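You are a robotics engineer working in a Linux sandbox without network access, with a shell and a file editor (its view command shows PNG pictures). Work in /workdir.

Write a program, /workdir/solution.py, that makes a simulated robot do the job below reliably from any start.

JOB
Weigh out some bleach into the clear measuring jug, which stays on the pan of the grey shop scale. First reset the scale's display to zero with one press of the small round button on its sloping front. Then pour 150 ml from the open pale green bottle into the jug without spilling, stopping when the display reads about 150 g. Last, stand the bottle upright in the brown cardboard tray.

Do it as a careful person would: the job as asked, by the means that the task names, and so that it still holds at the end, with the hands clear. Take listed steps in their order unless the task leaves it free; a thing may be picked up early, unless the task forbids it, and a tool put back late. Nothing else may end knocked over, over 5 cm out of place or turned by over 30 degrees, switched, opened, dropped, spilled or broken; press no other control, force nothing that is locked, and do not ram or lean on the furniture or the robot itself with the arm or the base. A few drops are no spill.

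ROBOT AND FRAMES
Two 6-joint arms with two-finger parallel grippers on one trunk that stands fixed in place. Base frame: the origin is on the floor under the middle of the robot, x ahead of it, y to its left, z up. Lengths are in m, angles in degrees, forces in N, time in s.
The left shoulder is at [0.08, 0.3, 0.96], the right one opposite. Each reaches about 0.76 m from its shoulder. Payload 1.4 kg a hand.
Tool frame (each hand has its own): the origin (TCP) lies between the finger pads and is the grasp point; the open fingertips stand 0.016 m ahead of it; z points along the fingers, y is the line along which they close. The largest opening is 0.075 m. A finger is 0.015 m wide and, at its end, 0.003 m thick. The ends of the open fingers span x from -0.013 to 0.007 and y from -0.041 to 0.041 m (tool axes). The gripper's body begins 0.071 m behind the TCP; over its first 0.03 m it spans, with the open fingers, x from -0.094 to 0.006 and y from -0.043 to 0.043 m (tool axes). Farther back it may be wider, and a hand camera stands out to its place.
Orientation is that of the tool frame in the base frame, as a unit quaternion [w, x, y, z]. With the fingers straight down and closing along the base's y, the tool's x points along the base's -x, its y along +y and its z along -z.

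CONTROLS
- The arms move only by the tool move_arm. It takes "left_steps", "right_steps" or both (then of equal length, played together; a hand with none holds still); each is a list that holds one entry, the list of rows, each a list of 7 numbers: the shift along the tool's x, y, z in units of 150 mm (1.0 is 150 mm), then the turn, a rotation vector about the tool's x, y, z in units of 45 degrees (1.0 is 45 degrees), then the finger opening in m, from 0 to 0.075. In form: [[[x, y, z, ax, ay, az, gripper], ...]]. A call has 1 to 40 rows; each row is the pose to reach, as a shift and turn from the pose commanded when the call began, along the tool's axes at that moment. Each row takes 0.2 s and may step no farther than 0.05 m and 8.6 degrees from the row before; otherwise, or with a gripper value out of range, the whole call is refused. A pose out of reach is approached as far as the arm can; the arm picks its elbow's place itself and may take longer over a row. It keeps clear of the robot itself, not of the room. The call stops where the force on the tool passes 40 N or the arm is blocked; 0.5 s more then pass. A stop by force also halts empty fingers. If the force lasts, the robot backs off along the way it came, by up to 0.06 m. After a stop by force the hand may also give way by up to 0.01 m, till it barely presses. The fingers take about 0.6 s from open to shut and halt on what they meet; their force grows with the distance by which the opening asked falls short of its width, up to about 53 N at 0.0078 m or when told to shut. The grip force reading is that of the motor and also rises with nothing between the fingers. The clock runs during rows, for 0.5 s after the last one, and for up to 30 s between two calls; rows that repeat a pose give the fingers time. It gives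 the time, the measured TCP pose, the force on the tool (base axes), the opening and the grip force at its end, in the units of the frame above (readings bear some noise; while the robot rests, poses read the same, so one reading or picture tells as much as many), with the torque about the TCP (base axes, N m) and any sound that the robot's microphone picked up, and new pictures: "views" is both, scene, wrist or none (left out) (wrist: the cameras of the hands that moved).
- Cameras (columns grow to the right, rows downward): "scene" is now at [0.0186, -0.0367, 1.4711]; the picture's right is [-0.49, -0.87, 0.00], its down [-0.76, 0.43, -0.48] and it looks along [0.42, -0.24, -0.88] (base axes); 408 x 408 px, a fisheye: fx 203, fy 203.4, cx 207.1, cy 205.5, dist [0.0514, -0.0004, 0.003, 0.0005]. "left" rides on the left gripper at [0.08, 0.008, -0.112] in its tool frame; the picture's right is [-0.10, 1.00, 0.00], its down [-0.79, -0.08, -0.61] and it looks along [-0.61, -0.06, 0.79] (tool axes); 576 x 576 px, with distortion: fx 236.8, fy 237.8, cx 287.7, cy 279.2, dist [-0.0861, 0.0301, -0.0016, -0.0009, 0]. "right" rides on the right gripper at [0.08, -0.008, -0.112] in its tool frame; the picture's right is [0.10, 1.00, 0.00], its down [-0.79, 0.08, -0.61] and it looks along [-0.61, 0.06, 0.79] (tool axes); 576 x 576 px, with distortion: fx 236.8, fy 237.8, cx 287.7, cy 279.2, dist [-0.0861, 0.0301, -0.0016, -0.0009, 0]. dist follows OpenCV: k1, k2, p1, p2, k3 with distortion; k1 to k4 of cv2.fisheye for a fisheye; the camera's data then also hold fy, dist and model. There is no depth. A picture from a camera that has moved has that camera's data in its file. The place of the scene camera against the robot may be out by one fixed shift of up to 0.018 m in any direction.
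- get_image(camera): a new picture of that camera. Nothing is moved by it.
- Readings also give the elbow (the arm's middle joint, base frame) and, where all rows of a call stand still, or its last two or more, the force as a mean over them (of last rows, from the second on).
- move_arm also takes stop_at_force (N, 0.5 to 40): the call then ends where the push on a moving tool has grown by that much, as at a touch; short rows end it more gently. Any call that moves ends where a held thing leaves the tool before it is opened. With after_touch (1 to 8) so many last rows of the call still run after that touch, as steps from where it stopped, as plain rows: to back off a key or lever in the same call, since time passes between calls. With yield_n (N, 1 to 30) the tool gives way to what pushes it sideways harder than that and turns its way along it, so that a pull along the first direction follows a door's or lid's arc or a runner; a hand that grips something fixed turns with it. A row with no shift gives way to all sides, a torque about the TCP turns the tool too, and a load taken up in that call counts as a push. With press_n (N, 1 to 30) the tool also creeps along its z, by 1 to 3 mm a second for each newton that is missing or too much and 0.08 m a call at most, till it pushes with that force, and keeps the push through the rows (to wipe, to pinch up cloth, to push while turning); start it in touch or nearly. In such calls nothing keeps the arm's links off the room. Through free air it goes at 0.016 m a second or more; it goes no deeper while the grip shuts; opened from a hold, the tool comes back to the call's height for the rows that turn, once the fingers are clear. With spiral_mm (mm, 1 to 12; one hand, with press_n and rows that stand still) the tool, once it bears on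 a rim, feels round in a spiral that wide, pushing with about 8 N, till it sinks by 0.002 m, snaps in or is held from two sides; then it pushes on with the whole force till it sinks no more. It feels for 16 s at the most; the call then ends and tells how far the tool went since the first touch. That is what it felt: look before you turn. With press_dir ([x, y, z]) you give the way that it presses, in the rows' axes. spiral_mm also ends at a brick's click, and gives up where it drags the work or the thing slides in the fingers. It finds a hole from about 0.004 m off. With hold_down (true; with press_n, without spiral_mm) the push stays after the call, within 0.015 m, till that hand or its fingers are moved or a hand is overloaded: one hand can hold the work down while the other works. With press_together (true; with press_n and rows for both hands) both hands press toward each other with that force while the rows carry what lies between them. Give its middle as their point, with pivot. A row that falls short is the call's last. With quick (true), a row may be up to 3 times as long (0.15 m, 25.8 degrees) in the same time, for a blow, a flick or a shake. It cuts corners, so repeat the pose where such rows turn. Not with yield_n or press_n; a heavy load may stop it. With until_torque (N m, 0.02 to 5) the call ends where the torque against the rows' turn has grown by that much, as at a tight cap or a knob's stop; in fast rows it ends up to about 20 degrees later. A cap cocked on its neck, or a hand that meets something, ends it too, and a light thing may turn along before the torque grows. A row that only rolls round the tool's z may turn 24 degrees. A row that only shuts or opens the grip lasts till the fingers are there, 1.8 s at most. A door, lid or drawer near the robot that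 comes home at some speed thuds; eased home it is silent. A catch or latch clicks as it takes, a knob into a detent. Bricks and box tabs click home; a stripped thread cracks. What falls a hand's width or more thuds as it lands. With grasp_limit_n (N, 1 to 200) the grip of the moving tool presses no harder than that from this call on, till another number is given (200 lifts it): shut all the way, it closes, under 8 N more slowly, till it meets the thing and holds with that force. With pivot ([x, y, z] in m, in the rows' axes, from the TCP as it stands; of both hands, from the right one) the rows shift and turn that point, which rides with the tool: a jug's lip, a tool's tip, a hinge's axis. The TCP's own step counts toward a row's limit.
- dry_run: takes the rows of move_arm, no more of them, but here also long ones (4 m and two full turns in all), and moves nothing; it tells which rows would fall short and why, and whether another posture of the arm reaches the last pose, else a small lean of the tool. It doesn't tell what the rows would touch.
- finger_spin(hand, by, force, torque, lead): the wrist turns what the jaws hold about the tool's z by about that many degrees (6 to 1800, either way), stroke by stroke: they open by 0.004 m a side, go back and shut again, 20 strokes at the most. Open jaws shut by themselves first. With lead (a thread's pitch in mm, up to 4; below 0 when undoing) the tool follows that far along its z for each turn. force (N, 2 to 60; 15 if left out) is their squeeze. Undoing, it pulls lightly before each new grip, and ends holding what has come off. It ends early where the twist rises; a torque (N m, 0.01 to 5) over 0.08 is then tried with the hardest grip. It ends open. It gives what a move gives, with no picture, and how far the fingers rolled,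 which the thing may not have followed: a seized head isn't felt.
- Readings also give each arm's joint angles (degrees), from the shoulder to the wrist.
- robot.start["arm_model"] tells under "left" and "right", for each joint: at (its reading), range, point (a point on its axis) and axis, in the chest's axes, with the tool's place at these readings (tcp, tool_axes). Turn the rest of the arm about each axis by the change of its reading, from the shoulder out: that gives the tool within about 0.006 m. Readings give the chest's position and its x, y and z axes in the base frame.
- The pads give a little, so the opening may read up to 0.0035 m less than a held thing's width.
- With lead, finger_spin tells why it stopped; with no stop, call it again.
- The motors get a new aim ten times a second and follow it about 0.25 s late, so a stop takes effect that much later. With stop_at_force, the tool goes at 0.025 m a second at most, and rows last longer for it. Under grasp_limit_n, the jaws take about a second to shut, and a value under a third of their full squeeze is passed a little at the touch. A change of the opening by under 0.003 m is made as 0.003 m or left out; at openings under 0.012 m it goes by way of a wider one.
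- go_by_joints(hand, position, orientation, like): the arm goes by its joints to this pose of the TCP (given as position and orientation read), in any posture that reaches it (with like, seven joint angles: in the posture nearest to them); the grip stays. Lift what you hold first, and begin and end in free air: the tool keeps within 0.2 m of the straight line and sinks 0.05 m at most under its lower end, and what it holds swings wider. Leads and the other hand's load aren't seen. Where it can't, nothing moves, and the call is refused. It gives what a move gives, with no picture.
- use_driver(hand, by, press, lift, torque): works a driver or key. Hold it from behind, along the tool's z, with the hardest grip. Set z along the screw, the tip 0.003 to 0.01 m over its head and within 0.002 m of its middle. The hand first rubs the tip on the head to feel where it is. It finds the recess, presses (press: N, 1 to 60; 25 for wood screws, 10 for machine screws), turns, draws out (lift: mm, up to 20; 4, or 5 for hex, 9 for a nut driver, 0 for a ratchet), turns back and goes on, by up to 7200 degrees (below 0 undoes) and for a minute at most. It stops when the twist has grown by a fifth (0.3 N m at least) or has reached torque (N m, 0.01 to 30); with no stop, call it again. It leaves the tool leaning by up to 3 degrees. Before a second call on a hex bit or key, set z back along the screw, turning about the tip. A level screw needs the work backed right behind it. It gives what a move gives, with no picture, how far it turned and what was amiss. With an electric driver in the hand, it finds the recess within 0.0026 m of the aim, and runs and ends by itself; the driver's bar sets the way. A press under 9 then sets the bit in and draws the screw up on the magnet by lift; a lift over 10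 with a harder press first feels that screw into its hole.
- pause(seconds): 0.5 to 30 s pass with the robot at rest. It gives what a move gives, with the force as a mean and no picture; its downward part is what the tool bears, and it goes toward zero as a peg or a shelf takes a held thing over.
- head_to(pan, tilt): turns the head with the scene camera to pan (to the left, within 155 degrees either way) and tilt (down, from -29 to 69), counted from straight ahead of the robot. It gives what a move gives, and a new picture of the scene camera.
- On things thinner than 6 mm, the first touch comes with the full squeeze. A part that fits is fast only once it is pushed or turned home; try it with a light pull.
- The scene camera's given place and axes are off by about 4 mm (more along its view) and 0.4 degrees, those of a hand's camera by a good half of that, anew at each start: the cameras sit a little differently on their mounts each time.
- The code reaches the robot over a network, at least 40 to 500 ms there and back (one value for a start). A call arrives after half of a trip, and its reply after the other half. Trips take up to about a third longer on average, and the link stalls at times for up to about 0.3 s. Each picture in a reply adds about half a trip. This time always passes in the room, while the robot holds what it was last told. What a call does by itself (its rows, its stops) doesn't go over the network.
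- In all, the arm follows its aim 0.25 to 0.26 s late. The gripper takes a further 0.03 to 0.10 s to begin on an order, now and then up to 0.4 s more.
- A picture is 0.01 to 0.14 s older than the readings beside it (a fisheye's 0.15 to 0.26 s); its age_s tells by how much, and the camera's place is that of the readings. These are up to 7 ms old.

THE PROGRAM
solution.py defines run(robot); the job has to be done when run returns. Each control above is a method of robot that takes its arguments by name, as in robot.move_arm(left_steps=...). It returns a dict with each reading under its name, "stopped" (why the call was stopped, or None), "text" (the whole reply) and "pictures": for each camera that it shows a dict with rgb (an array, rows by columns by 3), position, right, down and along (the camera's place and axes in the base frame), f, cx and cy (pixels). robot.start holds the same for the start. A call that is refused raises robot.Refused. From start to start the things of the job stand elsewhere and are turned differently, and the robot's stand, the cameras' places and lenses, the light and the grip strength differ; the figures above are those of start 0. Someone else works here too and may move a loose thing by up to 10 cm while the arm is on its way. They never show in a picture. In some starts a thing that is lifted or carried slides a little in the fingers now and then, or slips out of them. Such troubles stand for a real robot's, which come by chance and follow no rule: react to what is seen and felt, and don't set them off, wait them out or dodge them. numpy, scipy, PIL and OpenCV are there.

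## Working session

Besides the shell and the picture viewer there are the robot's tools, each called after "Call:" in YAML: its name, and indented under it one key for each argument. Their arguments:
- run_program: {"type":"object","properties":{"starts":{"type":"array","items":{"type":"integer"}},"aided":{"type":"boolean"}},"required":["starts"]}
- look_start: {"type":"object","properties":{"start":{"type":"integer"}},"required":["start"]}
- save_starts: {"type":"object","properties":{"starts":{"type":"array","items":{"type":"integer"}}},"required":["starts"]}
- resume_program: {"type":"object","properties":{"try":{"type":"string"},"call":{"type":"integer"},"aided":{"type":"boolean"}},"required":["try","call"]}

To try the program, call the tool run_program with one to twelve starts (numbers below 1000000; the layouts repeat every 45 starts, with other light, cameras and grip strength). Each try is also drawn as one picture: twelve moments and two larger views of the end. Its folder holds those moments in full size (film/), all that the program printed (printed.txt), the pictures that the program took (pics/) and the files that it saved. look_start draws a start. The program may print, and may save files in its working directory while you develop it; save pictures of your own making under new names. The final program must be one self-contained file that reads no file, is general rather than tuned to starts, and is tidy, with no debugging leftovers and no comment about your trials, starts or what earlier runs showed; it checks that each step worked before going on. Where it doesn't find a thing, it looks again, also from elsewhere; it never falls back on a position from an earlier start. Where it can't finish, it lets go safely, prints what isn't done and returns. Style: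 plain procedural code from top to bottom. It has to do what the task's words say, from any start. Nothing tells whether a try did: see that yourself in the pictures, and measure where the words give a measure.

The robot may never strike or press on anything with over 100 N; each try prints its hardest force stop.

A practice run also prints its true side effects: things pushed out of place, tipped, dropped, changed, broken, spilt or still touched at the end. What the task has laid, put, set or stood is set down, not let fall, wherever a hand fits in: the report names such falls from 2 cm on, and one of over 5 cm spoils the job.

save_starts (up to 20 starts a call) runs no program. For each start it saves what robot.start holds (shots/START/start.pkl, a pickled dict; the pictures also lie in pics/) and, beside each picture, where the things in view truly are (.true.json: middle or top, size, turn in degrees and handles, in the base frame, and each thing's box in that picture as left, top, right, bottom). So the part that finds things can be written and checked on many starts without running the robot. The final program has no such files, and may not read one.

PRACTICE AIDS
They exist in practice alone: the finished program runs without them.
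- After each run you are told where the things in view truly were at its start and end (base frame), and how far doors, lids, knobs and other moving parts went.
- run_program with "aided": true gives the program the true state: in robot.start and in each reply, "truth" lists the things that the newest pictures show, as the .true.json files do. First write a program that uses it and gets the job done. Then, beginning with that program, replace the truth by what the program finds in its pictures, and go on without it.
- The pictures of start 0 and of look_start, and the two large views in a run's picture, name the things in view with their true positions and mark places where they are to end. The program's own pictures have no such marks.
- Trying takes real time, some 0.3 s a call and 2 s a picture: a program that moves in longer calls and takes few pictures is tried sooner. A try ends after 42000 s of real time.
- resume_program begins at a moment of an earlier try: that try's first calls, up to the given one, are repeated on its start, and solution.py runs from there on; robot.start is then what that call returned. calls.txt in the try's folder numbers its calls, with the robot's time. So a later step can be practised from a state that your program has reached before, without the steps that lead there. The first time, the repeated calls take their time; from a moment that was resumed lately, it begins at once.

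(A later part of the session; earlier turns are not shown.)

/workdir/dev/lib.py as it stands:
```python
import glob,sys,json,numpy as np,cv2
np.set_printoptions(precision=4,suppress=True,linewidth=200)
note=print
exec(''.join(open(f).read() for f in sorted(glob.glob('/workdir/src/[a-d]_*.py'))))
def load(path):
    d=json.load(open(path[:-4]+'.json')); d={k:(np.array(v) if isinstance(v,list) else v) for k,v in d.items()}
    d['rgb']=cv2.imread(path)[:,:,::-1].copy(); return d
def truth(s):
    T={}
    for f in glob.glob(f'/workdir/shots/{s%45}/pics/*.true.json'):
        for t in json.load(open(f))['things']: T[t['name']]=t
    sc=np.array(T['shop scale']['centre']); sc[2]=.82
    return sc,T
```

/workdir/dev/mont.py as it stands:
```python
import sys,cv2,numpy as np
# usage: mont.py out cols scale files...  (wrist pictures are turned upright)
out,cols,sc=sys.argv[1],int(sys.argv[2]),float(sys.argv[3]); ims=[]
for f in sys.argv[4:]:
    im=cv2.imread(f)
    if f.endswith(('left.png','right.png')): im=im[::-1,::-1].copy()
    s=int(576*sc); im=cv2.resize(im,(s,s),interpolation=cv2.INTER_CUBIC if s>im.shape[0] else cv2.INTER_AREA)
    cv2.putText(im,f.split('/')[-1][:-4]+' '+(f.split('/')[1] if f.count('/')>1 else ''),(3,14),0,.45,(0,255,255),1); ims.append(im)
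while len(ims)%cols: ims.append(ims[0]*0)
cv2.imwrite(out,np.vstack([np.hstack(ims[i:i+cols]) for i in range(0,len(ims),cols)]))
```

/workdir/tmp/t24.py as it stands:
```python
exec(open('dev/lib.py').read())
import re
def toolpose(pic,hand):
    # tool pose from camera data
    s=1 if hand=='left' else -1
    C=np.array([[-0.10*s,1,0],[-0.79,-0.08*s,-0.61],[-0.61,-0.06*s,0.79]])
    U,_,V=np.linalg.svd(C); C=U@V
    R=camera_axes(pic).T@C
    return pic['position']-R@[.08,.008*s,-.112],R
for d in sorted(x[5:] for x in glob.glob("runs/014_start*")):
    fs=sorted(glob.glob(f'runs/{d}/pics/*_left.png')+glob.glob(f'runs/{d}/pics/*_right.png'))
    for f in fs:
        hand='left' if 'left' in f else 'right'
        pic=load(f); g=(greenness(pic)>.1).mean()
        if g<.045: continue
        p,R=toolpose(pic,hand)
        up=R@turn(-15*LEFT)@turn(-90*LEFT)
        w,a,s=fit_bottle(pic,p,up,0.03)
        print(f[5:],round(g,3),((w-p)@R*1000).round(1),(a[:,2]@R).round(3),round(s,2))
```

```bash
cd /workdir && grep -v "display\|POUR" runs/014_start14/log.txt | sed -n '30,200p' | cut -c1-230
```

```text
27 l t 40.3 p [0.332 0.45  1.084] q [0.45, -0.229, 0.855, 0.119] lag [ 2. -0.  4.] [ 0.1 -0.5 -0.1] al [0. 0. 0. 0. 0. 0.] F [ 0. -1.  1.] w 0.075  
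bottle in scene [0.587 0.205 0.93 ] 0.56
WAIST [-0.058  0.294  0.111]
29 l t 44.9 p [0.45  0.232 0.978] q [0.545, 0.069, 0.834, -0.047] lag [1. 2. 2.] [-0.2 -0.3  0.6] al [0. 0. 0. 0. 0. 0.] F [-2.  1.  2.] w 0.075  
bottle [0.574 0.193 0.947] [0.013 0.036 0.999] 0.84
31 l t 47.0 p [0.487 0.21  0.951] q [0.605, 0.061, 0.791, -0.069] lag [1. 1. 4.] [ 0.1 -0.4 -0.2] al [0. 0. 0. 0. 0. 0.] F [0. 1. 3.] w 0.075  
bottle [0.573 0.193 0.945] [0.025 0.039 0.999] 0.95
33 l t 48.9 p [0.518 0.203 0.947] q [0.6, 0.06, 0.795, -0.07] lag [-1.  0.  2.] [ 0.1 -0.3 -0.2] al [0. 0. 0. 0. 0. 0.] F [-6.  2.  0.] w 0.075  
bottle [0.574 0.194 0.944] [0.023 0.039 0.999] 0.89
35 l t 50.5 p [0.547 0.198 0.946] q [0.602, 0.059, 0.793, -0.069] lag [-2. -1.  2.] [ 0.1 -0.5 -0. ] al [0. 0. 0. 0. 0. 0.] F [-5.  1.  0.] w 0.075  
bottle [0.575 0.195 0.943] [0.017 0.038 0.999] 0.81
37 l t 52.2 p [0.57  0.194 0.946] q [0.603, 0.059, 0.792, -0.07] lag [-2. -1.  3.] [ 0.  -0.7 -0.1] al [0. 0. 0. 0. 0. 0.] F [-5.  0. -0.] w 0.075  
bottle [0.575 0.194 0.942] [0.014 0.037 0.999] 0.61
39 l t 54.5 p [0.57  0.194 0.946] q [0.603, 0.058, 0.792, -0.069] lag [-2. -1.  3.] [ 0.  -0.7  0.1] al [0. 0. 0. 0. 0. 0.] F [-3. -0.  2.] w 0.0611  
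GRIP left 0.0611
   TRUTH yellow-stickered bleach bottle [0.564, 0.199, 0.928] tilt 3 yaw -109.0 {'foot_top_z': [0.825, 1.03]}
40 l t 57.6 p [0.556 0.197 0.972] q [0.576, 0.06, 0.813, -0.066] lag [-14.   2. -49.] [ 1.7  8.1 -0.2] al [ 0.  0. 40. -1. -5.  0.] F [ 1. -0. -6.] w 0.0615  
   TRUTH yellow-stickered bleach bottle [0.579, 0.195, 0.946] tilt 4 yaw -109.0 {'foot_top_z': [0.843, 1.05]}
41 l t 58.9 p [0.569 0.196 0.989] q [0.603, 0.056, 0.793, -0.069] lag [-13.   3. -40.] [1.5 7.2 0.1] al [12. -2. 48. -2. -8.  0.] F [-7.  1. -3.] w 0.0615  
   TRUTH yellow-stickered bleach bottle [0.574, 0.196, 0.94] tilt 3 yaw -109.0 {'foot_top_z': [0.837, 1.043]}
43 l t 60.1 p [0.564 0.194 0.984] q [0.599, 0.058, 0.796, -0.069] lag [ -9.   2. -45.] [ 1.7  7.8 -0.1] al [12. -2. 48. -2. -8.  0.] F [ 9. -1. -5.] w 0.0615  
   TRUTH yellow-stickered bleach bottle [0.503, 0.12, 0.945] tilt 5 yaw -121.0 {'foot_top_z': [0.841, 1.049]}
44 l t 62.2 p [0.492 0.119 0.989] q [0.592, 0.143, 0.784, -0.12] lag [ -8.   4. -40.] [ 2.7  7.1 -0. ] al [12. -2. 48. -2. -8.  0.] F [ 3. -2. -2.] w 0.0615  
45 l t 63.3 p [0.492 0.12  0.988] q [0.598, 0.141, 0.779, -0.121] lag [ -9.   5. -34.] [2.3 6.3 0.1] al [12. -2. 75. -2. -8.  0.] F [ 2. -2. -4.] w 0.0615  
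   TRUTH yellow-stickered bleach bottle [0.498, 0.122, 0.937] tilt 4 yaw -121.0 {'foot_top_z': [0.834, 1.04]}
46 l t 64.4 p [0.488 0.12  0.981] q [0.585, 0.143, 0.79, -0.12] lag [ -9.   4. -32.] [2.5 5.8 0. ] al [ 9. -1. 67. -1. -5.  0.] F [ 2. -1. -3.] w 0.0615  
   TRUTH yellow-stickered bleach bottle [0.497, 0.122, 0.933] tilt 4 yaw -121.0 {'foot_top_z': [0.83, 1.037]}
47 l t 65.5 p [0.486 0.12  0.977] q [0.585, 0.143, 0.79, -0.12] lag [-10.   4. -29.] [2.4 5.6 0. ] al [ 8. -1. 59. -1. -5.  0.] F [ 2.  0. -1.] w 0.0615  
   TRUTH yellow-stickered bleach bottle [0.495, 0.123, 0.925] tilt 4 yaw -121.0 {'foot_top_z': [0.822, 1.027]}
48 l t 66.5 p [0.486 0.122 0.968] q [0.58, 0.142, 0.793, -0.119] lag [-10.   5. -29.] [2.4 5.7 0.1] al [ 7. -1. 51. -1. -5.  0.] F [-2.  1. -2.] w 0.0615  
   TRUTH yellow-stickered bleach bottle [0.497, 0.122, 0.922] tilt 4 yaw -121.0 {'foot_top_z': [0.819, 1.025]}
49 l t 67.7 p [0.486 0.12  0.965] q [0.584, 0.141, 0.79, -0.121] lag [ -9.   4. -24.] [2.1 5.3 0.1] al [ 8. -1. 43. -1. -5.  0.] F [ 0. -1. -1.] w 0.0615  
50 l t 68.8 p [0.487 0.12  0.965] q [0.592, 0.14, 0.784, -0.122] lag [ -7.   4. -17.] [1.6 3.3 0.2] al [ 6. -1. 35. -1. -4.  0.] F [-1.  0. -4.] w 0.0615  
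51 l t 69.9 p [0.488 0.12  0.964] q [0.593, 0.139, 0.783, -0.124] lag [-4.  3. -9.] [1.  2.  0.1] al [ 4. -1. 27. -1. -3.  0.] F [-2.  0.  3.] w 0.0615  
   TRUTH yellow-stickered bleach bottle [0.5, 0.12, 0.922] tilt 4 yaw -120.0 {'foot_top_z': [0.819, 1.026]}
52 l t 71.0 p [0.489 0.12  0.964] q [0.594, 0.137, 0.782, -0.126] lag [-1.  3. -1.] [0.5 0.7 0.2] al [ 2. -0. 19. -0. -1.  0.] F [ 2. -1.  3.] w 0.0615  
53 l t 72.0 p [0.489 0.118 0.964] q [0.596, 0.136, 0.781, -0.127] lag [1. 1. 6.] [-0.  -0.8  0.2] al [ 0. -0. 11. -0. -0.  0.] F [ 0. -0.  2.] w 0.0615  
   TRUTH yellow-stickered bleach bottle [0.503, 0.119, 0.922] tilt 3 yaw -120.0 {'foot_top_z': [0.819, 1.024]}
54 l t 73.1 p [0.492 0.117 0.963] q [0.602, 0.133, 0.776, -0.13] lag [ 4. -0. 14.] [-0.7 -1.8  0.3] al [ 0.  0.  3. -0. -0.  0.] F [-0. -0.  4.] w 0.0615  
STALL left [ 0.004 -0.     0.017]
55 l t 74.2 p [0.494 0.118 0.963] q [0.599, 0.134, 0.779, -0.129] lag [1. 1. 5.] [-0.4 -1.4  0.3] al [0. 0. 0. 0. 0. 0.] F [-3.  1. -0.] w 0.0615  
56 l t 76.1 p [0.494 0.119 0.962] q [0.594, 0.134, 0.783, -0.127] lag [1. 1. 3.] [-0.1 -0.7  0.4] al [0. 0. 0. 0. 0. 0.] F [-2. -0. -0.] w 0.075  
   TRUTH yellow-stickered bleach bottle [0.504, 0.121, 0.92] tilt 0 yaw -121.0 {'foot_top_z': [0.82, 1.021]}
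57 l t 77.8 p [0.468 0.127 0.961] q [0.514, 0.148, 0.837, -0.115] lag [-1.  1. -7.] [0.3 0.5 0.1] al [0. 0. 0. 0. 0. 0.] F [ 0. -1. -3.] w 0.075  
58 l t 79.6 p [0.431 0.142 0.989] q [0.522, 0.147, 0.832, -0.117] lag [ 3. -2.  1.] [-0.2 -0.5  0.1] al [0. 0. 0. 0. 0. 0.] F [ 3. -2.  1.] w 0.075  
59 l t 81.1 p [0.381 0.163 1.047] q [0.514, 0.149, 0.837, -0.116] lag [-0. -0. -6.] [ 0.3  0.5 -0.1] al [0. 0. 0. 0. 0. 0.] F [ 1.  0. -3.] w 0.075  
60 l t 84.6 p [0.332 0.449 1.079] q [0.447, -0.228, 0.857, 0.118] lag [ 2. -1. -1.] [-0.  -0.1 -0.3] al [0. 0. 0. 0. 0. 0.] F [-1. -2. -2.] w 0.075  
bottle in scene [0.513 0.131 0.93 ] 0.55
WAIST [-0.132  0.22   0.111]
62 r t 89.0 p [0.411 0.031 0.973] q [0.501, -0.307, 0.784, 0.199] lag [-1. -4. -2.] [-0.3  0.7 -0.6] al [0. 0. 0. 0. 0. 0.] F [-3. -3. -0.] w 0.075  
bottle [0.501 0.117 0.931] [0.078 0.001 0.997] 0.89
64 r t 91.2 p [0.435 0.057 0.942] q [0.54, -0.289, 0.755, 0.236] lag [-0.  2.  5.] [-0.1 -0.7  0.2] al [0. 0. 0. 0. 0. 0.] F [-0.  1.  2.] w 0.075  
65 r t 92.1 p [0.436 0.055 0.936] q [0.536, -0.285, 0.758, 0.238] lag [0. 1. 4.] [ 0.1 -0.5  0.2] al [ 0. -2. -5.  0.  1. -0.] F [-3. -1.  1.] w 0.075  
bottle [0.503 0.115 0.93 ] [0.083 0.004 0.997] 0.93
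67 r t 94.1 p [0.462 0.076 0.932] q [0.536, -0.285, 0.758, 0.238] lag [-2.  0.  2.] [ 0.2 -0.9  0.2] al [ 0. -2. -5.  0.  1. -0.] F [-4. -3.  0.] w 0.075  
bottle [0.503 0.116 0.932] [ 0.078 -0.003  0.997] 0.89
69 r t 95.8 p [0.485 0.097 0.933] q [0.536, -0.284, 0.759, 0.238] lag [-1. -0.  5.] [-0.1 -0.4  0.1] al [ 0. -2. -5.  0.  1. -0.] F [-4. -4.  0.] w 0.075  
bottle [0.503 0.117 0.932] [ 0.074 -0.004  0.997] 0.91
71 r t 97.5 p [0.5   0.112 0.932] q [0.537, -0.285, 0.758, 0.238] lag [-1. -1.  4.] [-0.1 -0.6  0.2] al [ 0. -2. -5.  0.  1. -0.] F [-4. -4.  0.] w 0.075  
bottle [0.503 0.119 0.933] [ 0.066 -0.006  0.998] 0.68
73 r t 99.7 p [0.5   0.113 0.932] q [0.537, -0.284, 0.757, 0.24] lag [-1. -0.  4.] [ 0.2 -0.6  0.3] al [ 0. -2. -5.  0.  1. -0.] F [-2. -2.  1.] w 0.0598  
GRIP right 0.0598
   TRUTH yellow-stickered bleach bottle [0.496, 0.11, 0.925] tilt 7 yaw -117.0 {'foot_top_z': [0.819, 1.03]}
74 r t 103.4 p [0.491 0.102 0.949] q [0.513, -0.284, 0.778, 0.227] lag [ -9.  -9. -53.] [-5.7  6.  -0.2] al [ 0. -2. 35.  3. -3. -0.] F [ 0. -0. -6.] w 0.06  
   TRUTH yellow-stickered bleach bottle [0.505, 0.12, 0.949] tilt 3 yaw -117.0 {'foot_top_z': [0.846, 1.052]}
75 r t 104.9 p [0.5   0.111 0.972] q [0.537, -0.281, 0.758, 0.24] lag [ -9. -10. -45.] [-5.2  5.9 -0.4] al [ 8.  8. 51.  6. -6.  0.] F [-3. -3. -3.] w 0.06  
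   TRUTH yellow-stickered bleach bottle [0.481, 0.124, 1.021] tilt 4 yaw -116.0 {'foot_top_z': [0.918, 1.125]}
77 r t 107.1 p [0.475 0.116 1.046] q [0.533, -0.289, 0.759, 0.237] lag [ -3.  -5. -57.] [-6.1  5.9  0.2] al [ 8.  8. 51.  6. -6.  0.] F [-0. -1. -7.] w 0.06  
   TRUTH yellow-stickered bleach bottle [0.45, -0.092, 1.103] tilt 4 yaw -133.0 {'foot_top_z': [0.999, 1.206]}
78 r t 111.0 p [ 0.441 -0.1    1.122] q [0.611, -0.169, 0.756, 0.164] lag [ -3.   0. -38.] [-3.2  6.4  0.1] al [ 8.  8. 51.  6. -6.  0.] F [ 5.  3. -2.] w 0.06  
   TRUTH yellow-stickered bleach bottle [0.444, -0.101, 1.089] tilt 3 yaw -133.0 {'foot_top_z': [0.986, 1.192]}
79 r t 112.3 p [ 0.435 -0.108  1.108] q [0.606, -0.181, 0.76, 0.151] lag [ -3.   0. -40.] [-3.3  7.2  0.2] al [ 3.  1. 39.  3. -6.  0.] F [ 4.  3. -1.] w 0.06  
   TRUTH yellow-stickered bleach bottle [0.445, -0.286, 1.095] tilt 3 yaw -159.0 {'foot_top_z': [0.992, 1.197]}
80 r t 115.4 p [ 0.435 -0.288  1.114] q [0.625, 0.004, 0.78, 0.028] lag [ -4.   1. -35.] [-0.7  6.9  0. ] al [ 3.  1. 39.  3. -6.  0.] F [ 2.  1. -2.] w 0.06  
   TRUTH yellow-stickered bleach bottle [0.444, -0.289, 1.088] tilt 3 yaw -159.0 {'foot_top_z': [0.985, 1.191]}
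81 r t 116.3 p [ 0.434 -0.289  1.106] q [0.623, -0.004, 0.782, 0.018] lag [ -5.  -0. -38.] [ 0.4  7.8 -0.1] al [ 4. -0. 35.  1. -7.  0.] F [-1.  1. -4.] w 0.06  
82 r t 117.2 p [ 0.435 -0.289  1.108] q [0.629, -0.013, 0.778, 0.009] lag [ -5.  -1. -39.] [ 0.1  7.8 -0.1] al [ 5.  0. 38. -0. -8.  0.] F [-1. -0. -5.] w 0.06  
83 l t 122.2 p [0.525 0.082 1.209] q [0.599, 0.231, 0.743, -0.19] lag [-1.  1.  0.] [-0.2  0.3  0.2] al [0. 0. 0. 0. 0. 0.] F [-5.  2. -5.] w 0.075  
watch swing [0.965 1.553 0.852]
85 l t 123.8 p [0.527 0.083 1.206] q [0.592, 0.229, 0.751, -0.184] lag [-1.  1.  1.] [-0.4 -0.2 -0. ] al [0. 0. 0. 0. 0. 0.] F [-4.  2. -4.] w 0.075  
   TRUTH yellow-stickered bleach bottle [0.686, -0.315, 1.11] tilt 47 yaw -153.0 {'foot_top_z': [1.012, 1.208]}
86 r t 129.0 p [ 0.672 -0.303  1.12 ] q [0.647, -0.284, 0.666, -0.24] lag [ -2.   3. -50.] [ 1.7  8.5 -0.1] al [ 5.  0. 38. -0. -8.  0.] F [-4. -1. -4.] w 0.06  
   TRUTH yellow-stickered bleach bottle [0.687, -0.317, 1.114] tilt 48 yaw -153.0 {'foot_top_z': [1.017, 1.211]}
87 r t 130.1 p [ 0.673 -0.305  1.125] q [0.644, -0.294, 0.661, -0.249] lag [  2.   3. -57.] [ 1.4  9.1 -0. ] al [ 2. -2. 49. -2. -8.  0.] F [ 3. -0. -5.] w 0.06  
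jug [-0.002  0.002  0.   ] 0.96
camera [0.    0.022 0.006] 0.56
mouth [ 0.014  0.007 -0.007] 0.48 0.92
neck [ 0.004 -0.007 -0.008] 0.72
ALIGN 13 error [ 0.018  0.001 -0.007] miss [ 0.024 -0.001 -0.015] mouth-rim [ 0.061 -0.156  0.111] [('bottle', [0.687, -0.317, 1.114], 48, -153.0), ('ng jug', [0.625, -0.1, 0.997], 0, 0.0)]
   TRUTH yellow-stickered bleach bottle [0.67, -0.241, 1.122] tilt 49 yaw -146.0 {'foot_top_z': [1.026, 1.219]}
90 r t 135.3 p [ 0.654 -0.229  1.132] q [0.657, -0.343, 0.637, -0.21] lag [  6.   1. -57.] [ 0.4  9.  -0.1] al [ 2. -2. 49. -2. -8.  0.] F [ 5.  0. -2.] w 0.06  
   TRUTH yellow-stickered bleach bottle [0.664, -0.24, 1.13] tilt 49 yaw -146.0 {'foot_top_z': [1.034, 1.226]}
91 r t 136.5 p [ 0.647 -0.228  1.14 ] q [0.662, -0.34, 0.634, -0.209] lag [  7.   0. -56.] [-0.2  8.8  0.1] al [-5. -1. 56. -1. -9.  0.] F [ 6.  0. -2.] w 0.06  
jug [-0.002  0.002  0.   ] 0.92
camera [-0.009  0.03   0.009] 0.56
mouth [-0.005 -0.002  0.009] 0.44 0.95
neck [-0.003  0.005 -0.013] 0.71
ALIGN 6 error [0.011 0.003 0.002] miss [-0.006  0.005  0.008] mouth-rim [ 0.019 -0.079  0.134] [('bottle', [0.664, -0.24, 1.13], 49, -146.0), ('ng jug', [0.625, -0.1, 0.997], 0, 0.0)]
   TRUTH yellow-stickered bleach bottle [0.655, -0.181, 1.132] tilt 50 yaw -141.0 {'foot_top_z': [1.037, 1.227]}
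94 r t 141.2 p [ 0.638 -0.171  1.141] q [0.673, -0.37, 0.614, -0.181] lag [  1.   0. -46.] [-0.4  8.2 -0. ] al [-5. -1. 56. -1. -9.  0.] F [-3. -1. -4.] w 0.06  
   TRUTH yellow-stickered bleach bottle [0.658, -0.179, 1.126] tilt 49 yaw -141.0 {'foot_top_z': [1.031, 1.222]}
95 r t 142.3 p [ 0.641 -0.17   1.135] q [0.674, -0.367, 0.616, -0.179] lag [ -0.   0. -43.] [-0.8  7.7 -0. ] al [-1. -0. 47.  0. -8. -0.] F [-4. -1. -2.] w 0.06  
jug [0.004 0.004 0.   ] 0.79
camera [-0.003  0.035  0.009] 0.52
mouth [0.007 0.005 0.002] 0.43 0.98
neck [ 0.001 -0.002 -0.012] 0.64
ALIGN 0 error [0.018 0.006 0.004] miss [0.006 0.003 0.005] mouth-rim [ 0.014 -0.02   0.131] [('bottle', [0.658, -0.179, 1.126], 49, -141.0), ('ng jug', [0.625, -0.1, 0.997], 0, 0.0)]
   TRUTH yellow-stickered bleach bottle [0.66, -0.184, 1.131] tilt 56 yaw -142.0 {'foot_top_z': [1.041, 1.221]}
102 r t 151.8 p [ 0.642 -0.174  1.138] q [0.661, -0.405, 0.592, -0.221] lag [  0.   1. -44.] [-0.1  8.  -0. ] al [-1. -0. 47.  0. -8. -0.] F [-1. -0. -3.] w 0.06  
104 r t 153.1 p [ 0.642 -0.174  1.138] q [0.661, -0.405, 0.592, -0.221] lag [  0.   1. -44.] [-0.1  8.  -0. ] al [-1. -0. 47.  0. -8. -0.] F [-1. -1. -3.] w 0.06  
106 r t 154.3 p [ 0.643 -0.175  1.139] q [0.657, -0.413, 0.587, -0.23] lag [  1.   0. -45.] [ 0.1  8.2 -0.1] al [-1. -0. 47.  0. -8. -0.] F [-5. -1. -4.] w 0.06  
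   TRUTH yellow-stickered bleach bottle [0.661, -0.185, 1.134] tilt 59 yaw -142.0 {'foot_top_z': [1.047, 1.221]}
108 r t 155.5 p [ 0.643 -0.175  1.14 ] q [0.654, -0.422, 0.58, -0.24] lag [  0.   1. -45.] [ 0.2  8.1 -0. ] al [-1. -0. 47.  0. -8. -0.] F [ 1. -0. -3.] w 0.06  
110 r t 156.8 p [ 0.643 -0.176  1.141] q [0.65, -0.431, 0.574, -0.25] lag [  0.   0. -45.] [ 0.2  8.2 -0.1] al [-1. -0. 47.  0. -8. -0.] F [-3. -1. -2.] w 0.06  
   TRUTH yellow-stickered bleach bottle [0.661, -0.187, 1.137] tilt 63 yaw -143.0 {'foot_top_z': [1.054, 1.221]}
112 r t 158.0 p [ 0.644 -0.177  1.142] q [0.646, -0.44, 0.566, -0.261] lag [  1.   0. -45.] [ 0.1  8.1 -0.1] al [-1. -0. 47.  0. -8. -0.] F [-4. -1. -4.] w 0.06  
114 r t 159.2 p [ 0.644 -0.177  1.143] q [0.642, -0.448, 0.561, -0.269] lag [  0.   1. -46.] [ 0.4  8.3 -0. ] al [-1. -0. 47.  0. -8. -0.] F [-2. -2. -3.] w 0.06  
   TRUTH yellow-stickered bleach bottle [0.662, -0.189, 1.14] tilt 66 yaw -143.0 {'foot_top_z': [1.06, 1.22]}
116 r t 160.4 p [ 0.644 -0.177  1.144] q [0.637, -0.458, 0.553, -0.28] lag [  0.   1. -45.] [ 0.2  8.2 -0. ] al [-1. -0. 47.  0. -8. -0.] F [-2. -1. -3.] w 0.06  
118 r t 161.8 p [ 0.644 -0.178  1.145] q [0.633, -0.466, 0.546, -0.289] lag [  0.   1. -46.] [0.3 8.3 0. ] al [-1. -0. 47.  0. -8. -0.] F [-4. -2. -4.] w 0.06  
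   TRUTH yellow-stickered bleach bottle [0.663, -0.19, 1.143] tilt 70 yaw -144.0 {'foot_top_z': [1.068, 1.218]}
120 r t 163.0 p [ 0.644 -0.178  1.146] q [0.628, -0.476, 0.538, -0.3] lag [  1.   1. -46.] [0.1 8.2 0. ] al [-1. -0. 47.  0. -8. -0.] F [-3. -3. -4.] w 0.06  
122 r t 164.3 p [ 0.645 -0.179  1.146] q [0.622, -0.484, 0.532, -0.31] lag [  1.   1. -47.] [ 0.1  8.4 -0.1] al [-1. -0. 47.  0. -8. -0.] F [-5. -2. -3.] w 0.06  
   TRUTH yellow-stickered bleach bottle [0.664, -0.191, 1.145] tilt 73 yaw -145.0 {'foot_top_z': [1.074, 1.216]}
124 r t 165.6 p [ 0.646 -0.179  1.147] q [0.617, -0.492, 0.524, -0.32] lag [  2.   1. -48.] [ 0.1  8.4 -0.1] al [-1. -0. 47.  0. -8. -0.] F [-7. -2. -7.] w 0.06  
126 r t 166.8 p [ 0.646 -0.18   1.148] q [0.612, -0.501, 0.516, -0.328] lag [  1.   1. -48.] [0.1 8.5 0. ] al [-1. -0. 47.  0. -8. -0.] F [-4. -0. -3.] w 0.06  
   TRUTH yellow-stickered bleach bottle [0.665, -0.192, 1.147] tilt 76 yaw -146.0 {'foot_top_z': [1.081, 1.214]}
128 r t 168.0 p [ 0.647 -0.18   1.148] q [0.606, -0.509, 0.509, -0.337] lag [  2.   1. -49.] [ 0.1  8.6 -0. ] al [-1. -0. 47.  0. -8. -0.] F [-10.  -3.  -6.] w 0.06  
130 r t 169.2 p [ 0.647 -0.18   1.149] q [0.601, -0.518, 0.501, -0.347] lag [  2.   1. -49.] [0.1 8.6 0. ] al [-1. -0. 47.  0. -8. -0.] F [-5. -2. -5.] w 0.06  
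   TRUTH yellow-stickered bleach bottle [0.666, -0.193, 1.151] tilt 80 yaw -147.0 {'foot_top_z': [1.09, 1.213]}
132 r t 170.4 p [ 0.648 -0.181  1.151] q [0.596, -0.524, 0.493, -0.357] lag [  3.   1. -49.] [ 0.2  8.5 -0.1] al [-1. -0. 47.  0. -8. -0.] F [-6. -2. -6.] w 0.06  
134 r t 171.6 p [ 0.648 -0.181  1.153] q [0.589, -0.533, 0.483, -0.367] lag [  3.   1. -49.] [-0.1  8.4 -0. ] al [-1. -0. 47.  0. -8. -0.] F [-5. -1. -4.] w 0.06  
   TRUTH yellow-stickered bleach bottle [0.666, -0.193, 1.154] tilt 82 yaw -147.0 {'foot_top_z': [1.095, 1.212]}
136 r t 172.9 p [ 0.648 -0.181  1.154] q [0.583, -0.541, 0.475, -0.376] lag [  3.   1. -49.] [-0.1  8.5 -0. ] al [-1. -0. 47.  0. -8. -0.] F [-5. -1. -4.] w 0.06  
   TRUTH yellow-stickered bleach bottle [0.666, -0.193, 1.158] tilt 86 yaw -148.0 {'foot_top_z': [1.105, 1.211]}
138 r t 174.1 p [ 0.648 -0.181  1.156] q [0.577, -0.549, 0.465, -0.386] lag [  3.   1. -48.] [-0.3  8.4  0. ] al [-1. -0. 47.  0. -8. -0.] F [-4. -2. -4.] w 0.06  
140 r t 175.3 p [ 0.648 -0.18   1.157] q [0.571, -0.557, 0.457, -0.395] lag [  3.   2. -48.] [-0.3  8.5  0. ] al [-1. -0. 47.  0. -8. -0.] F [-2. -1. -5.] w 0.06  
   TRUTH yellow-stickered bleach bottle [0.667, -0.193, 1.161] tilt 88 yaw -149.0 {'foot_top_z': [1.112, 1.209]}
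142 r t 176.5 p [ 0.649 -0.181  1.158] q [0.568, -0.56, 0.452, -0.399] lag [  3.   2. -48.] [-0.4  8.4  0.1] al [-1. -0. 47.  0. -8. -0.] F [-6. -1. -5.] w 0.06  
144 r t 177.8 p [ 0.649 -0.181  1.159] q [0.566, -0.562, 0.449, -0.403] lag [  4.   2. -47.] [-0.4  8.3 -0. ] al [-1. -0. 47.  0. -8. -0.] F [-6. -2. -4.] w 0.06  
   TRUTH yellow-stickered bleach bottle [0.667, -0.193, 1.166] tilt 89 yaw -150.0 {'foot_top_z': [1.12, 1.212]}
146 r t 179.1 p [ 0.649 -0.182  1.162] q [0.566, -0.562, 0.445, -0.408] lag [  4.   0. -45.] [-0.2  7.9 -0.1] al [-1. -0. 47.  0. -8. -0.] F [-3.  0. -5.] w 0.06  
148 r t 180.3 p [ 0.649 -0.182  1.163] q [-0.563, 0.565, -0.44, 0.413] lag [  4.   1. -45.] [-0.4  7.7 -0.1] al [-1. -0. 47.  0. -8. -0.] F [-4. -2. -4.] w 0.06  
   TRUTH yellow-stickered bleach bottle [0.667, -0.193, 1.169] tilt 91 yaw -150.0 {'foot_top_z': [1.122, 1.216]}
150 r t 181.5 p [ 0.649 -0.182  1.165] q [-0.561, 0.567, -0.436, 0.417] lag [  4.   1. -43.] [-0.4  7.6 -0.1] al [-1. -0. 47.  0. -8. -0.] F [-6. -3. -7.] w 0.06  
   TRUTH yellow-stickered bleach bottle [0.667, -0.193, 1.174] tilt 92 yaw -150.0 {'foot_top_z': [1.125, 1.222]}
152 r t 182.7 p [ 0.65  -0.181  1.169] q [-0.561, 0.568, -0.43, 0.422] lag [  4.   1. -40.] [-0.5  7.1 -0. ] al [-1. -0. 47.  0. -8. -0.] F [-3. -1. -4.] w 0.06  
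154 r t 183.9 p [ 0.65  -0.181  1.17 ] q [-0.56, 0.569, -0.427, 0.425] lag [  4.   2. -38.] [-0.6  6.9 -0. ] al [-1. -0. 47.  0. -8. -0.] F [-4. -1. -3.] w 0.06  
156 r t 185.1 p [ 0.65  -0.181  1.17 ] q [-0.56, 0.569, -0.427, 0.425] lag [  4.   2. -38.] [-0.5  6.9 -0. ] al [-1. -0. 47.  0. -8. -0.] F [-5. -2. -5.] w 0.06  
   TRUTH yellow-stickered bleach bottle [0.667, -0.193, 1.177] tilt 93 yaw -151.0 {'foot_top_z': [1.128, 1.226]}
158 r t 186.4 p [ 0.65  -0.18   1.171] q [-0.561, 0.567, -0.426, 0.426] lag [  4.   2. -37.] [-0.4  6.6 -0.1] al [-1. -0. 47.  0. -8. -0.] F [-4. -1. -2.] w 0.06  
   TRUTH yellow-stickered bleach bottle [0.667, -0.192, 1.165] tilt 79 yaw -146.0 {'foot_top_z': [1.103, 1.227]}
160 r t 188.0 p [ 0.649 -0.179  1.164] q [0.615, -0.505, 0.491, -0.355] lag [  4.   2. -33.] [-0.6  5.7 -0.1] al [-1. -0. 47.  0. -8. -0.] F [-1. -0. -2.] w 0.06  
WEIGHED 150 [('bottle', [0.667, -0.192, 1.165], 79, -146.0), ('ng jug', [0.625, -0.1, 0.997], 0, 0.0)]
   TRUTH yellow-stickered bleach bottle [0.664, -0.178, 1.136] tilt 51 yaw -141.0 {'foot_top_z': [1.043, 1.23]}
165 r t 195.9 p [ 0.646 -0.169  1.144] q [0.686, -0.363, 0.602, -0.188] lag [  5.   2. -33.] [-0.9  5.4 -0.2] al [-1. -0. 47.  0. -8. -0.] F [ 8.  3. -0.] w 0.0598  
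   TRUTH yellow-stickered bleach bottle [0.66, -0.177, 1.124] tilt 49 yaw -141.0 {'foot_top_z': [1.028, 1.22]}
166 r t 197.1 p [ 0.643 -0.169  1.132] q [0.677, -0.363, 0.616, -0.175] lag [  5.   2. -33.] [-0.7  5.  -0.1] al [-5. -2. 35.  1. -6.  0.] F [ 4.  1. -1.] w 0.0598  
   TRUTH yellow-stickered bleach bottle [0.668, -0.314, 1.121] tilt 47 yaw -153.0 {'foot_top_z': [1.024, 1.219]}
167 r t 200.4 p [ 0.653 -0.303  1.13 ] q [0.654, -0.286, 0.658, -0.241] lag [  1.   3. -35.] [0.4 5.4 0.2] al [-5. -2. 35.  1. -6.  0.] F [-1.  1. -4.] w 0.0598  
   TRUTH yellow-stickered bleach bottle [0.604, -0.503, 1.133] tilt 2 yaw -177.0 {'foot_top_z': [1.031, 1.235]}
168 r t 204.8 p [ 0.594 -0.497  1.15 ] q [0.634, 0.146, 0.754, -0.094] lag [ -2.   4. -25.] [1.2 4.2 0.1] al [-5. -2. 35.  1. -6.  0.] F [-4.  2. -5.] w 0.0578  
   TRUTH yellow-stickered bleach bottle [0.608, -0.509, 1.124] tilt 1 yaw -178.0 {'foot_top_z': [1.023, 1.226]}
169 r t 206.0 p [ 0.598 -0.501  1.141] q [0.625, 0.14, 0.76, -0.106] lag [ -3.   3. -25.] [ 1.9  4.3 -0.2] al [ 1. -4. 26. -1. -4.  0.] F [-6.  2. -5.] w 0.0578  
tray (array([ 0.61 , -0.519,  0.819]), 87) 0.94
   TRUTH yellow-stickered bleach bottle [0.599, -0.468, 1.024] tilt 7 yaw -163.0 {'foot_top_z': [0.92, 1.129]}
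171 r t 209.6 p [ 0.583 -0.465  1.04 ] q [0.605, 0.047, 0.794, -0.027] lag [ -2.   3. -29.] [ 1.9  4.7 -0.1] al [ 1. -4. 26. -1. -4.  0.] F [ 2.  0. -3.] w 0.0538  
stray cm2 0.0
   TRUTH yellow-stickered bleach bottle [0.595, -0.468, 0.975] tilt 6 yaw -163.0 {'foot_top_z': [0.871, 1.078]}
173 r t 212.4 p [ 0.58  -0.464  0.99 ] q [0.614, 0.045, 0.788, -0.03] lag [ -6.   4. -14.] [ 1.4  3.4 -0.2] al [ 1. -4. 26. -1. -4.  0.] F [-0. -0.  1.] w 0.0537  
   TRUTH yellow-stickered bleach bottle [0.596, -0.469, 0.959] tilt 7 yaw -163.0 {'foot_top_z': [0.855, 1.063]}
```

```bash
cd /workdir && python3 dev/inhand.py 014 | cut -c1-260; timeout 500 python3 tmp/t24.py
```

```text
0 lean at release [0.0, 2.0] width 0.0609 0.0612 moved others {} free [([0.729, 0.174, 0.92], 0.0), ([0.722, -0.454, 0.924], 0.0)]
14 lean at release [3.0, 5.0] width 0.0537 0.0615 moved others {} free [([0.578, 0.193, 0.92], 0.0), ([0.504, 0.121, 0.92], 0.0)]
18 lean at release [2.0, 4.0] width 0.0585 0.0606 moved others {} free [([0.502, 0.318, 0.92], 0.0), ([0.649, -0.307, 0.925], 1.0), ([0.64, -0.306, 0.924], 0.0)]
20 lean at release [1.0, 4.0] width 0.0562 0.0584 moved others {} free [([0.545, 0.363, 0.92], 0.0), ([0.499, 0.267, 0.921], 1.0)]
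21 lean at release [0.0, 1.0] width 0.0592 0.0604 moved others {} free [([0.53, 0.133, 0.92], 0.0)]
25 lean at release [0.0, 1.0] width 0.0593 0.0612 moved others {} free [([0.582, 0.235, 0.92], 0.0), ([0.504, 0.169, 0.92], 0.0), ([0.507, 0.167, 0.921], 0.0)]
3 lean at release [0.0, 2.0] width 0.0596 0.061 moved others {} free [([0.582, 0.165, 0.92], 0.0), ([0.498, 0.164, 0.921], 0.0), ([0.695, -0.448, 0.924], 0.0)]
5 lean at release [0.0, 2.0] width 0.0609 0.0618 moved others {} free [([0.717, 0.233, 0.92], 0.0)]
7 lean at release [3.0] width 0.0595 0.0602 moved others {} free [([0.511, 0.193, 0.92], 0.0)]
8 lean at release [2.0, 3.0] width 0.0599 0.0614 moved others {} free [([0.641, 0.303, 0.92], 0.0)]
014_start0/pics/046_left.png 0.057 [-6.5 -1.2 24.1] [-0.965 -0.002 -0.261] 0.88
014_start0/pics/049_left.png 0.072 [ 0.2 -1.8  3.1] [-0.964 -0.001 -0.266] 0.64
014_start0/pics/054_left.png 0.067 [-1.6  0.7 13.2] [-0.978 -0.023 -0.209] 0.41
014_start0/pics/094_right.png 0.053 [-9.2  0.8 24.8] [-0.963  0.002 -0.27 ] 0.82
014_start0/pics/097_right.png 0.072 [-0.8 -0.7  2.9] [-0.964  0.004 -0.266] 0.67
014_start0/pics/102_right.png 0.069 [-3.1  2.  11.9] [-0.937 -0.005 -0.35 ] 0.33
014_start0/pics/245_right.png 0.067 [-3.2  2.2 12.8] [-0.981  0.032 -0.192] 0.38
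014_start14/pics/041_left.png 0.049 [-10.6   0.8  55.5] [-0.967 -0.    -0.256] 0.91
014_start14/pics/043_left.png 0.07 [-3.2  1.4 28. ] [-0.967 -0.002 -0.253] 0.83
014_start14/pics/046_left.png 0.089 [3.1 0.8 6.4] [-0.967 -0.001 -0.256] 0.61
014_start14/pics/051_left.png 0.073 [15.7  1.2 22. ] [-0.946 -0.042 -0.32 ] 0.5
014_start14/pics/084_right.png 0.057 [-7.3  1.  26. ] [-0.965  0.004 -0.262] 0.91
014_start14/pics/087_right.png 0.072 [-1.9  2.7  7.6] [-0.944 -0.017 -0.331] 0.57
014_start14/pics/092_right.png 0.064 [ 7.1  1.1 16.6] [-0.962 -0.007 -0.274] 0.43
014_start14/pics/200_right.png 0.066 [-3.9  0.4 27.6] [-0.977 -0.021 -0.211] 0.49
014_start18/pics/044_left.png 0.056 [-6.4 -2.4 27.6] [-0.961  0.003 -0.275] 0.92
014_start18/pics/046_left.png 0.073 [-0.5 -1.5  6.8] [-0.961  0.003 -0.276] 0.64
014_start18/pics/051_left.png 0.066 [-3.7  0.9 16.1] [-0.962  0.009 -0.274] 0.36
014_start18/pics/087_right.png 0.049 [-9.1 -0.9 24.4] [-0.961  0.006 -0.276] 0.77
014_start18/pics/090_right.png 0.066 [-2.9 -0.3  7.1] [-0.952  0.007 -0.308] 0.56
014_start18/pics/095_right.png 0.058 [14.3  2.9 12.4] [-0.912  0.019 -0.41 ] 0.39
014_start18/pics/251_right.png 0.067 [17.2  4.7 -6.4] [-0.95  -0.062 -0.305] 0.41
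014_start20/pics/044_left.png 0.059 [-5.1 -2.4 28.2] [-0.964 -0.005 -0.264] 0.88
014_start20/pics/046_left.png 0.077 [ 2.8 -2.8  6. ] [-0.966 -0.004 -0.258] 0.62
014_start20/pics/051_left.png 0.067 [-0.  -3.1 17.9] [-0.974 -0.005 -0.226] 0.28
014_start20/pics/087_right.png 0.056 [-1.3 -2.4 25.5] [-0.971  0.004 -0.238] 0.88
014_start20/pics/090_right.png 0.064 [ 2.9 -3.1  5. ] [-0.969  0.005 -0.245] 0.66
014_start20/pics/096_right.png 0.056 [ 0.7  1.4 15. ] [-0.948  0.046 -0.317] 0.31
014_start20/pics/208_right.png 0.059 [ 0.4  2.4 11.9] [-0.965 -0.012 -0.263] 0.26
014_start21/pics/000_left.png 0.054 [ 0. -0. -0.] [-0.966  0.    -0.259] 0.0
014_start21/pics/044_left.png 0.057 [-3.4 -1.  27. ] [-0.965 -0.003 -0.261] 0.81
014_start21/pics/047_left.png 0.068 [ 3.  -0.9  7.1] [-0.967 -0.001 -0.255] 0.65
014_start21/pics/052_left.png 0.06 [ 1.  -2.2 14.9] [-0.931 -0.032 -0.364] 0.4
014_start21/pics/087_right.png 0.058 [-5.4 -1.1 26.2] [-0.965  0.005 -0.264] 0.86
014_start21/pics/090_right.png 0.071 [-1.9 -1.3  7.8] [-0.95   0.004 -0.311] 0.52
014_start21/pics/095_right.png 0.065 [-1.  -0.5 15.3] [-0.936 -0.019 -0.351] 0.38
014_start21/pics/203_right.png 0.068 [ 2.   1.2 19.2] [-0.972  0.026 -0.233] 0.28
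014_start25/pics/041_left.png 0.047 [-7.2 -0.9 53.5] [-0.97  -0.009 -0.241] 0.92
014_start25/pics/045_left.png 0.068 [-0.9 -3.3 23.6] [-0.967 -0.004 -0.254] 0.81
014_start25/pics/047_left.png 0.081 [ 0.3 -1.2  4.4] [-0.968 -0.008 -0.252] 0.56
014_start25/pics/052_left.png 0.073 [ 1.1  0.5 10.1] [-0.955 -0.017 -0.296] 0.34
014_start25/pics/085_right.png 0.048 [-9.8  2.4 55.6] [-0.965 -0.    -0.261] 0.9
014_start25/pics/087_right.png 0.072 [-1.3  3.9 25.1] [-0.967 -0.002 -0.255] 0.83
014_start25/pics/091_right.png 0.086 [-1.8  1.1  6.8] [-0.967  0.004 -0.253] 0.51
014_start25/pics/096_right.png 0.08 [-1.  -2.9 13.7] [-0.955 -0.003 -0.297] 0.39
014_start25/pics/210_right.png 0.082 [-0.8 -2.5 14.8] [-0.964 -0.    -0.265] 0.35
014_start3/pics/041_left.png 0.047 [-14.3   2.   55.3] [-0.967 -0.002 -0.256] 0.94
014_start3/pics/043_left.png 0.067 [-5.5  1.9 26.6] [-0.965 -0.004 -0.262] 0.84
014_start3/pics/045_left.png 0.086 [1.1 1.5 5.6] [-0.964 -0.004 -0.264] 0.62
014_start3/pics/050_left.png 0.077 [ 2.1 -0.4 11.7] [-0.953 -0.009 -0.303] 0.31
014_start3/pics/085_right.png 0.047 [-8.1 -0.8 53.3] [-0.97  -0.    -0.243] 0.9
014_start3/pics/088_right.png 0.066 [-2.7 -1.  23.7] [-0.966  0.004 -0.257] 0.86
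014_start3/pics/091_right.png 0.08 [ 0.5 -0.8  3.5] [-0.964  0.007 -0.264] 0.67
014_start3/pics/096_right.png 0.074 [ 1.2  1.1 10.5] [-0.953  0.013 -0.304] 0.39
014_start3/pics/214_right.png 0.076 [-1.6  0.9 11.5] [-0.941 -0.002 -0.339] 0.35
014_start5/pics/044_left.png 0.06 [-2.7 -2.5 25.5] [-0.966 -0.002 -0.26 ] 0.86
014_start5/pics/047_left.png 0.072 [ 3.7 -2.8  4.7] [-0.964 -0.003 -0.267] 0.67
014_start5/pics/052_left.png 0.066 [ 0.9 -1.9 13.1] [-0.962 -0.004 -0.274] 0.48
014_start5/pics/089_right.png 0.055 [-4.4 -0.8 25.5] [-0.967 -0.003 -0.256] 0.85
014_start5/pics/092_right.png 0.068 [ 2.2 -1.1  3.8] [-0.964 -0.003 -0.267] 0.64
014_start5/pics/097_right.png 0.064 [ 0.4 -1.5 12.1] [-0.936 -0.025 -0.352] 0.35
014_start5/pics/212_right.png 0.063 [-0.1 -0.9 13. ] [-0.978  0.015 -0.21 ] 0.38
014_start7/pics/000_left.png 0.05 [-0. -0.  0.] [-0.966 -0.    -0.259] 0.0
014_start7/pics/041_right.png 0.048 [-15.2  -1.4  53.7] [-0.966  0.004 -0.258] 0.97
014_start7/pics/043_right.png 0.067 [-6.7 -0.3 24.2] [-0.966  0.005 -0.26 ] 0.83
014_start7/pics/046_right.png 0.088 [-0.4  0.6  3.9] [-0.965  0.009 -0.261] 0.67
014_start7/pics/051_right.png 0.08 [-12.7   2.2  18.8] [-0.912 -0.033 -0.409] 0.36
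014_start7/pics/161_right.png 0.079 [-14.1   2.4  20. ] [-0.918 -0.046 -0.394] 0.38
014_start8/pics/041_left.png 0.06 [-3.4  1.7 27. ] [-0.967 -0.006 -0.257] 0.89
014_start8/pics/044_left.png 0.074 [1.9 1.1 5.7] [-0.965 -0.009 -0.261] 0.66
014_start8/pics/050_left.png 0.079 [39.6 -0.1 33.6] [-0.778  0.07  -0.625] 0.43
014_start8/pics/077_right.png 0.059 [-2.1 -0.4 24. ] [-0.966  0.006 -0.258] 0.82
014_start8/pics/080_right.png 0.069 [2.1 0.2 4.4] [-0.968  0.013 -0.252] 0.59
014_start8/pics/085_right.png 0.064 [-0.5 -0.1 11.6] [-0.962  0.008 -0.272] 0.49
014_start8/pics/198_right.png 0.071 [-2.7  1.9  3.5] [-0.973 -0.045 -0.227] 0.41
```

```bash
cd /workdir && python3 dev/mont.py tmp/a.png 3 1 runs/014_start14/pics/087_right.png runs/014_start14/pics/092_right.png runs/014_start14/pics/200_right.png runs/014_start3/pics/091_right.png runs/014_start3/pics/096_right.png runs/014_start3/pics/214_right.png; grep -h "GRIP" runs/01[123]_start*/printed.txt runs/01[123]_start*/log.txt 2>/dev/null | cut -c1-150
```

```text
GRIP left 0.0614 | STALL left [ 0.004 -0.    -0.   ] | GRIP right 0.0607 | WEIGHED 135 | WEIGHED 145 | WEIGHED 150 | STALL right [0.002 0.    0.001]
GRIP left 0.0606 | STALL left [ 0.006 -0.002 -0.001] | GRIP right 0.0608 | WEIGHED 140 | WEIGHED 145 | WEIGHED 150 | STALL right [ 0.002 -0.002 -0.001
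GRIP left 0.0611 | STALL left [ 0.008 -0.001 -0.028] | GRIP right 0.0624 | WEIGHED 135 | WEIGHED 145 | WEIGHED 155 | STALL right [0.003 0.    0.001] |
GRIP left 0.0614
GRIP right 0.0607
GRIP left 0.0606
GRIP right 0.0608
GRIP left 0.0611
GRIP right 0.0624
```

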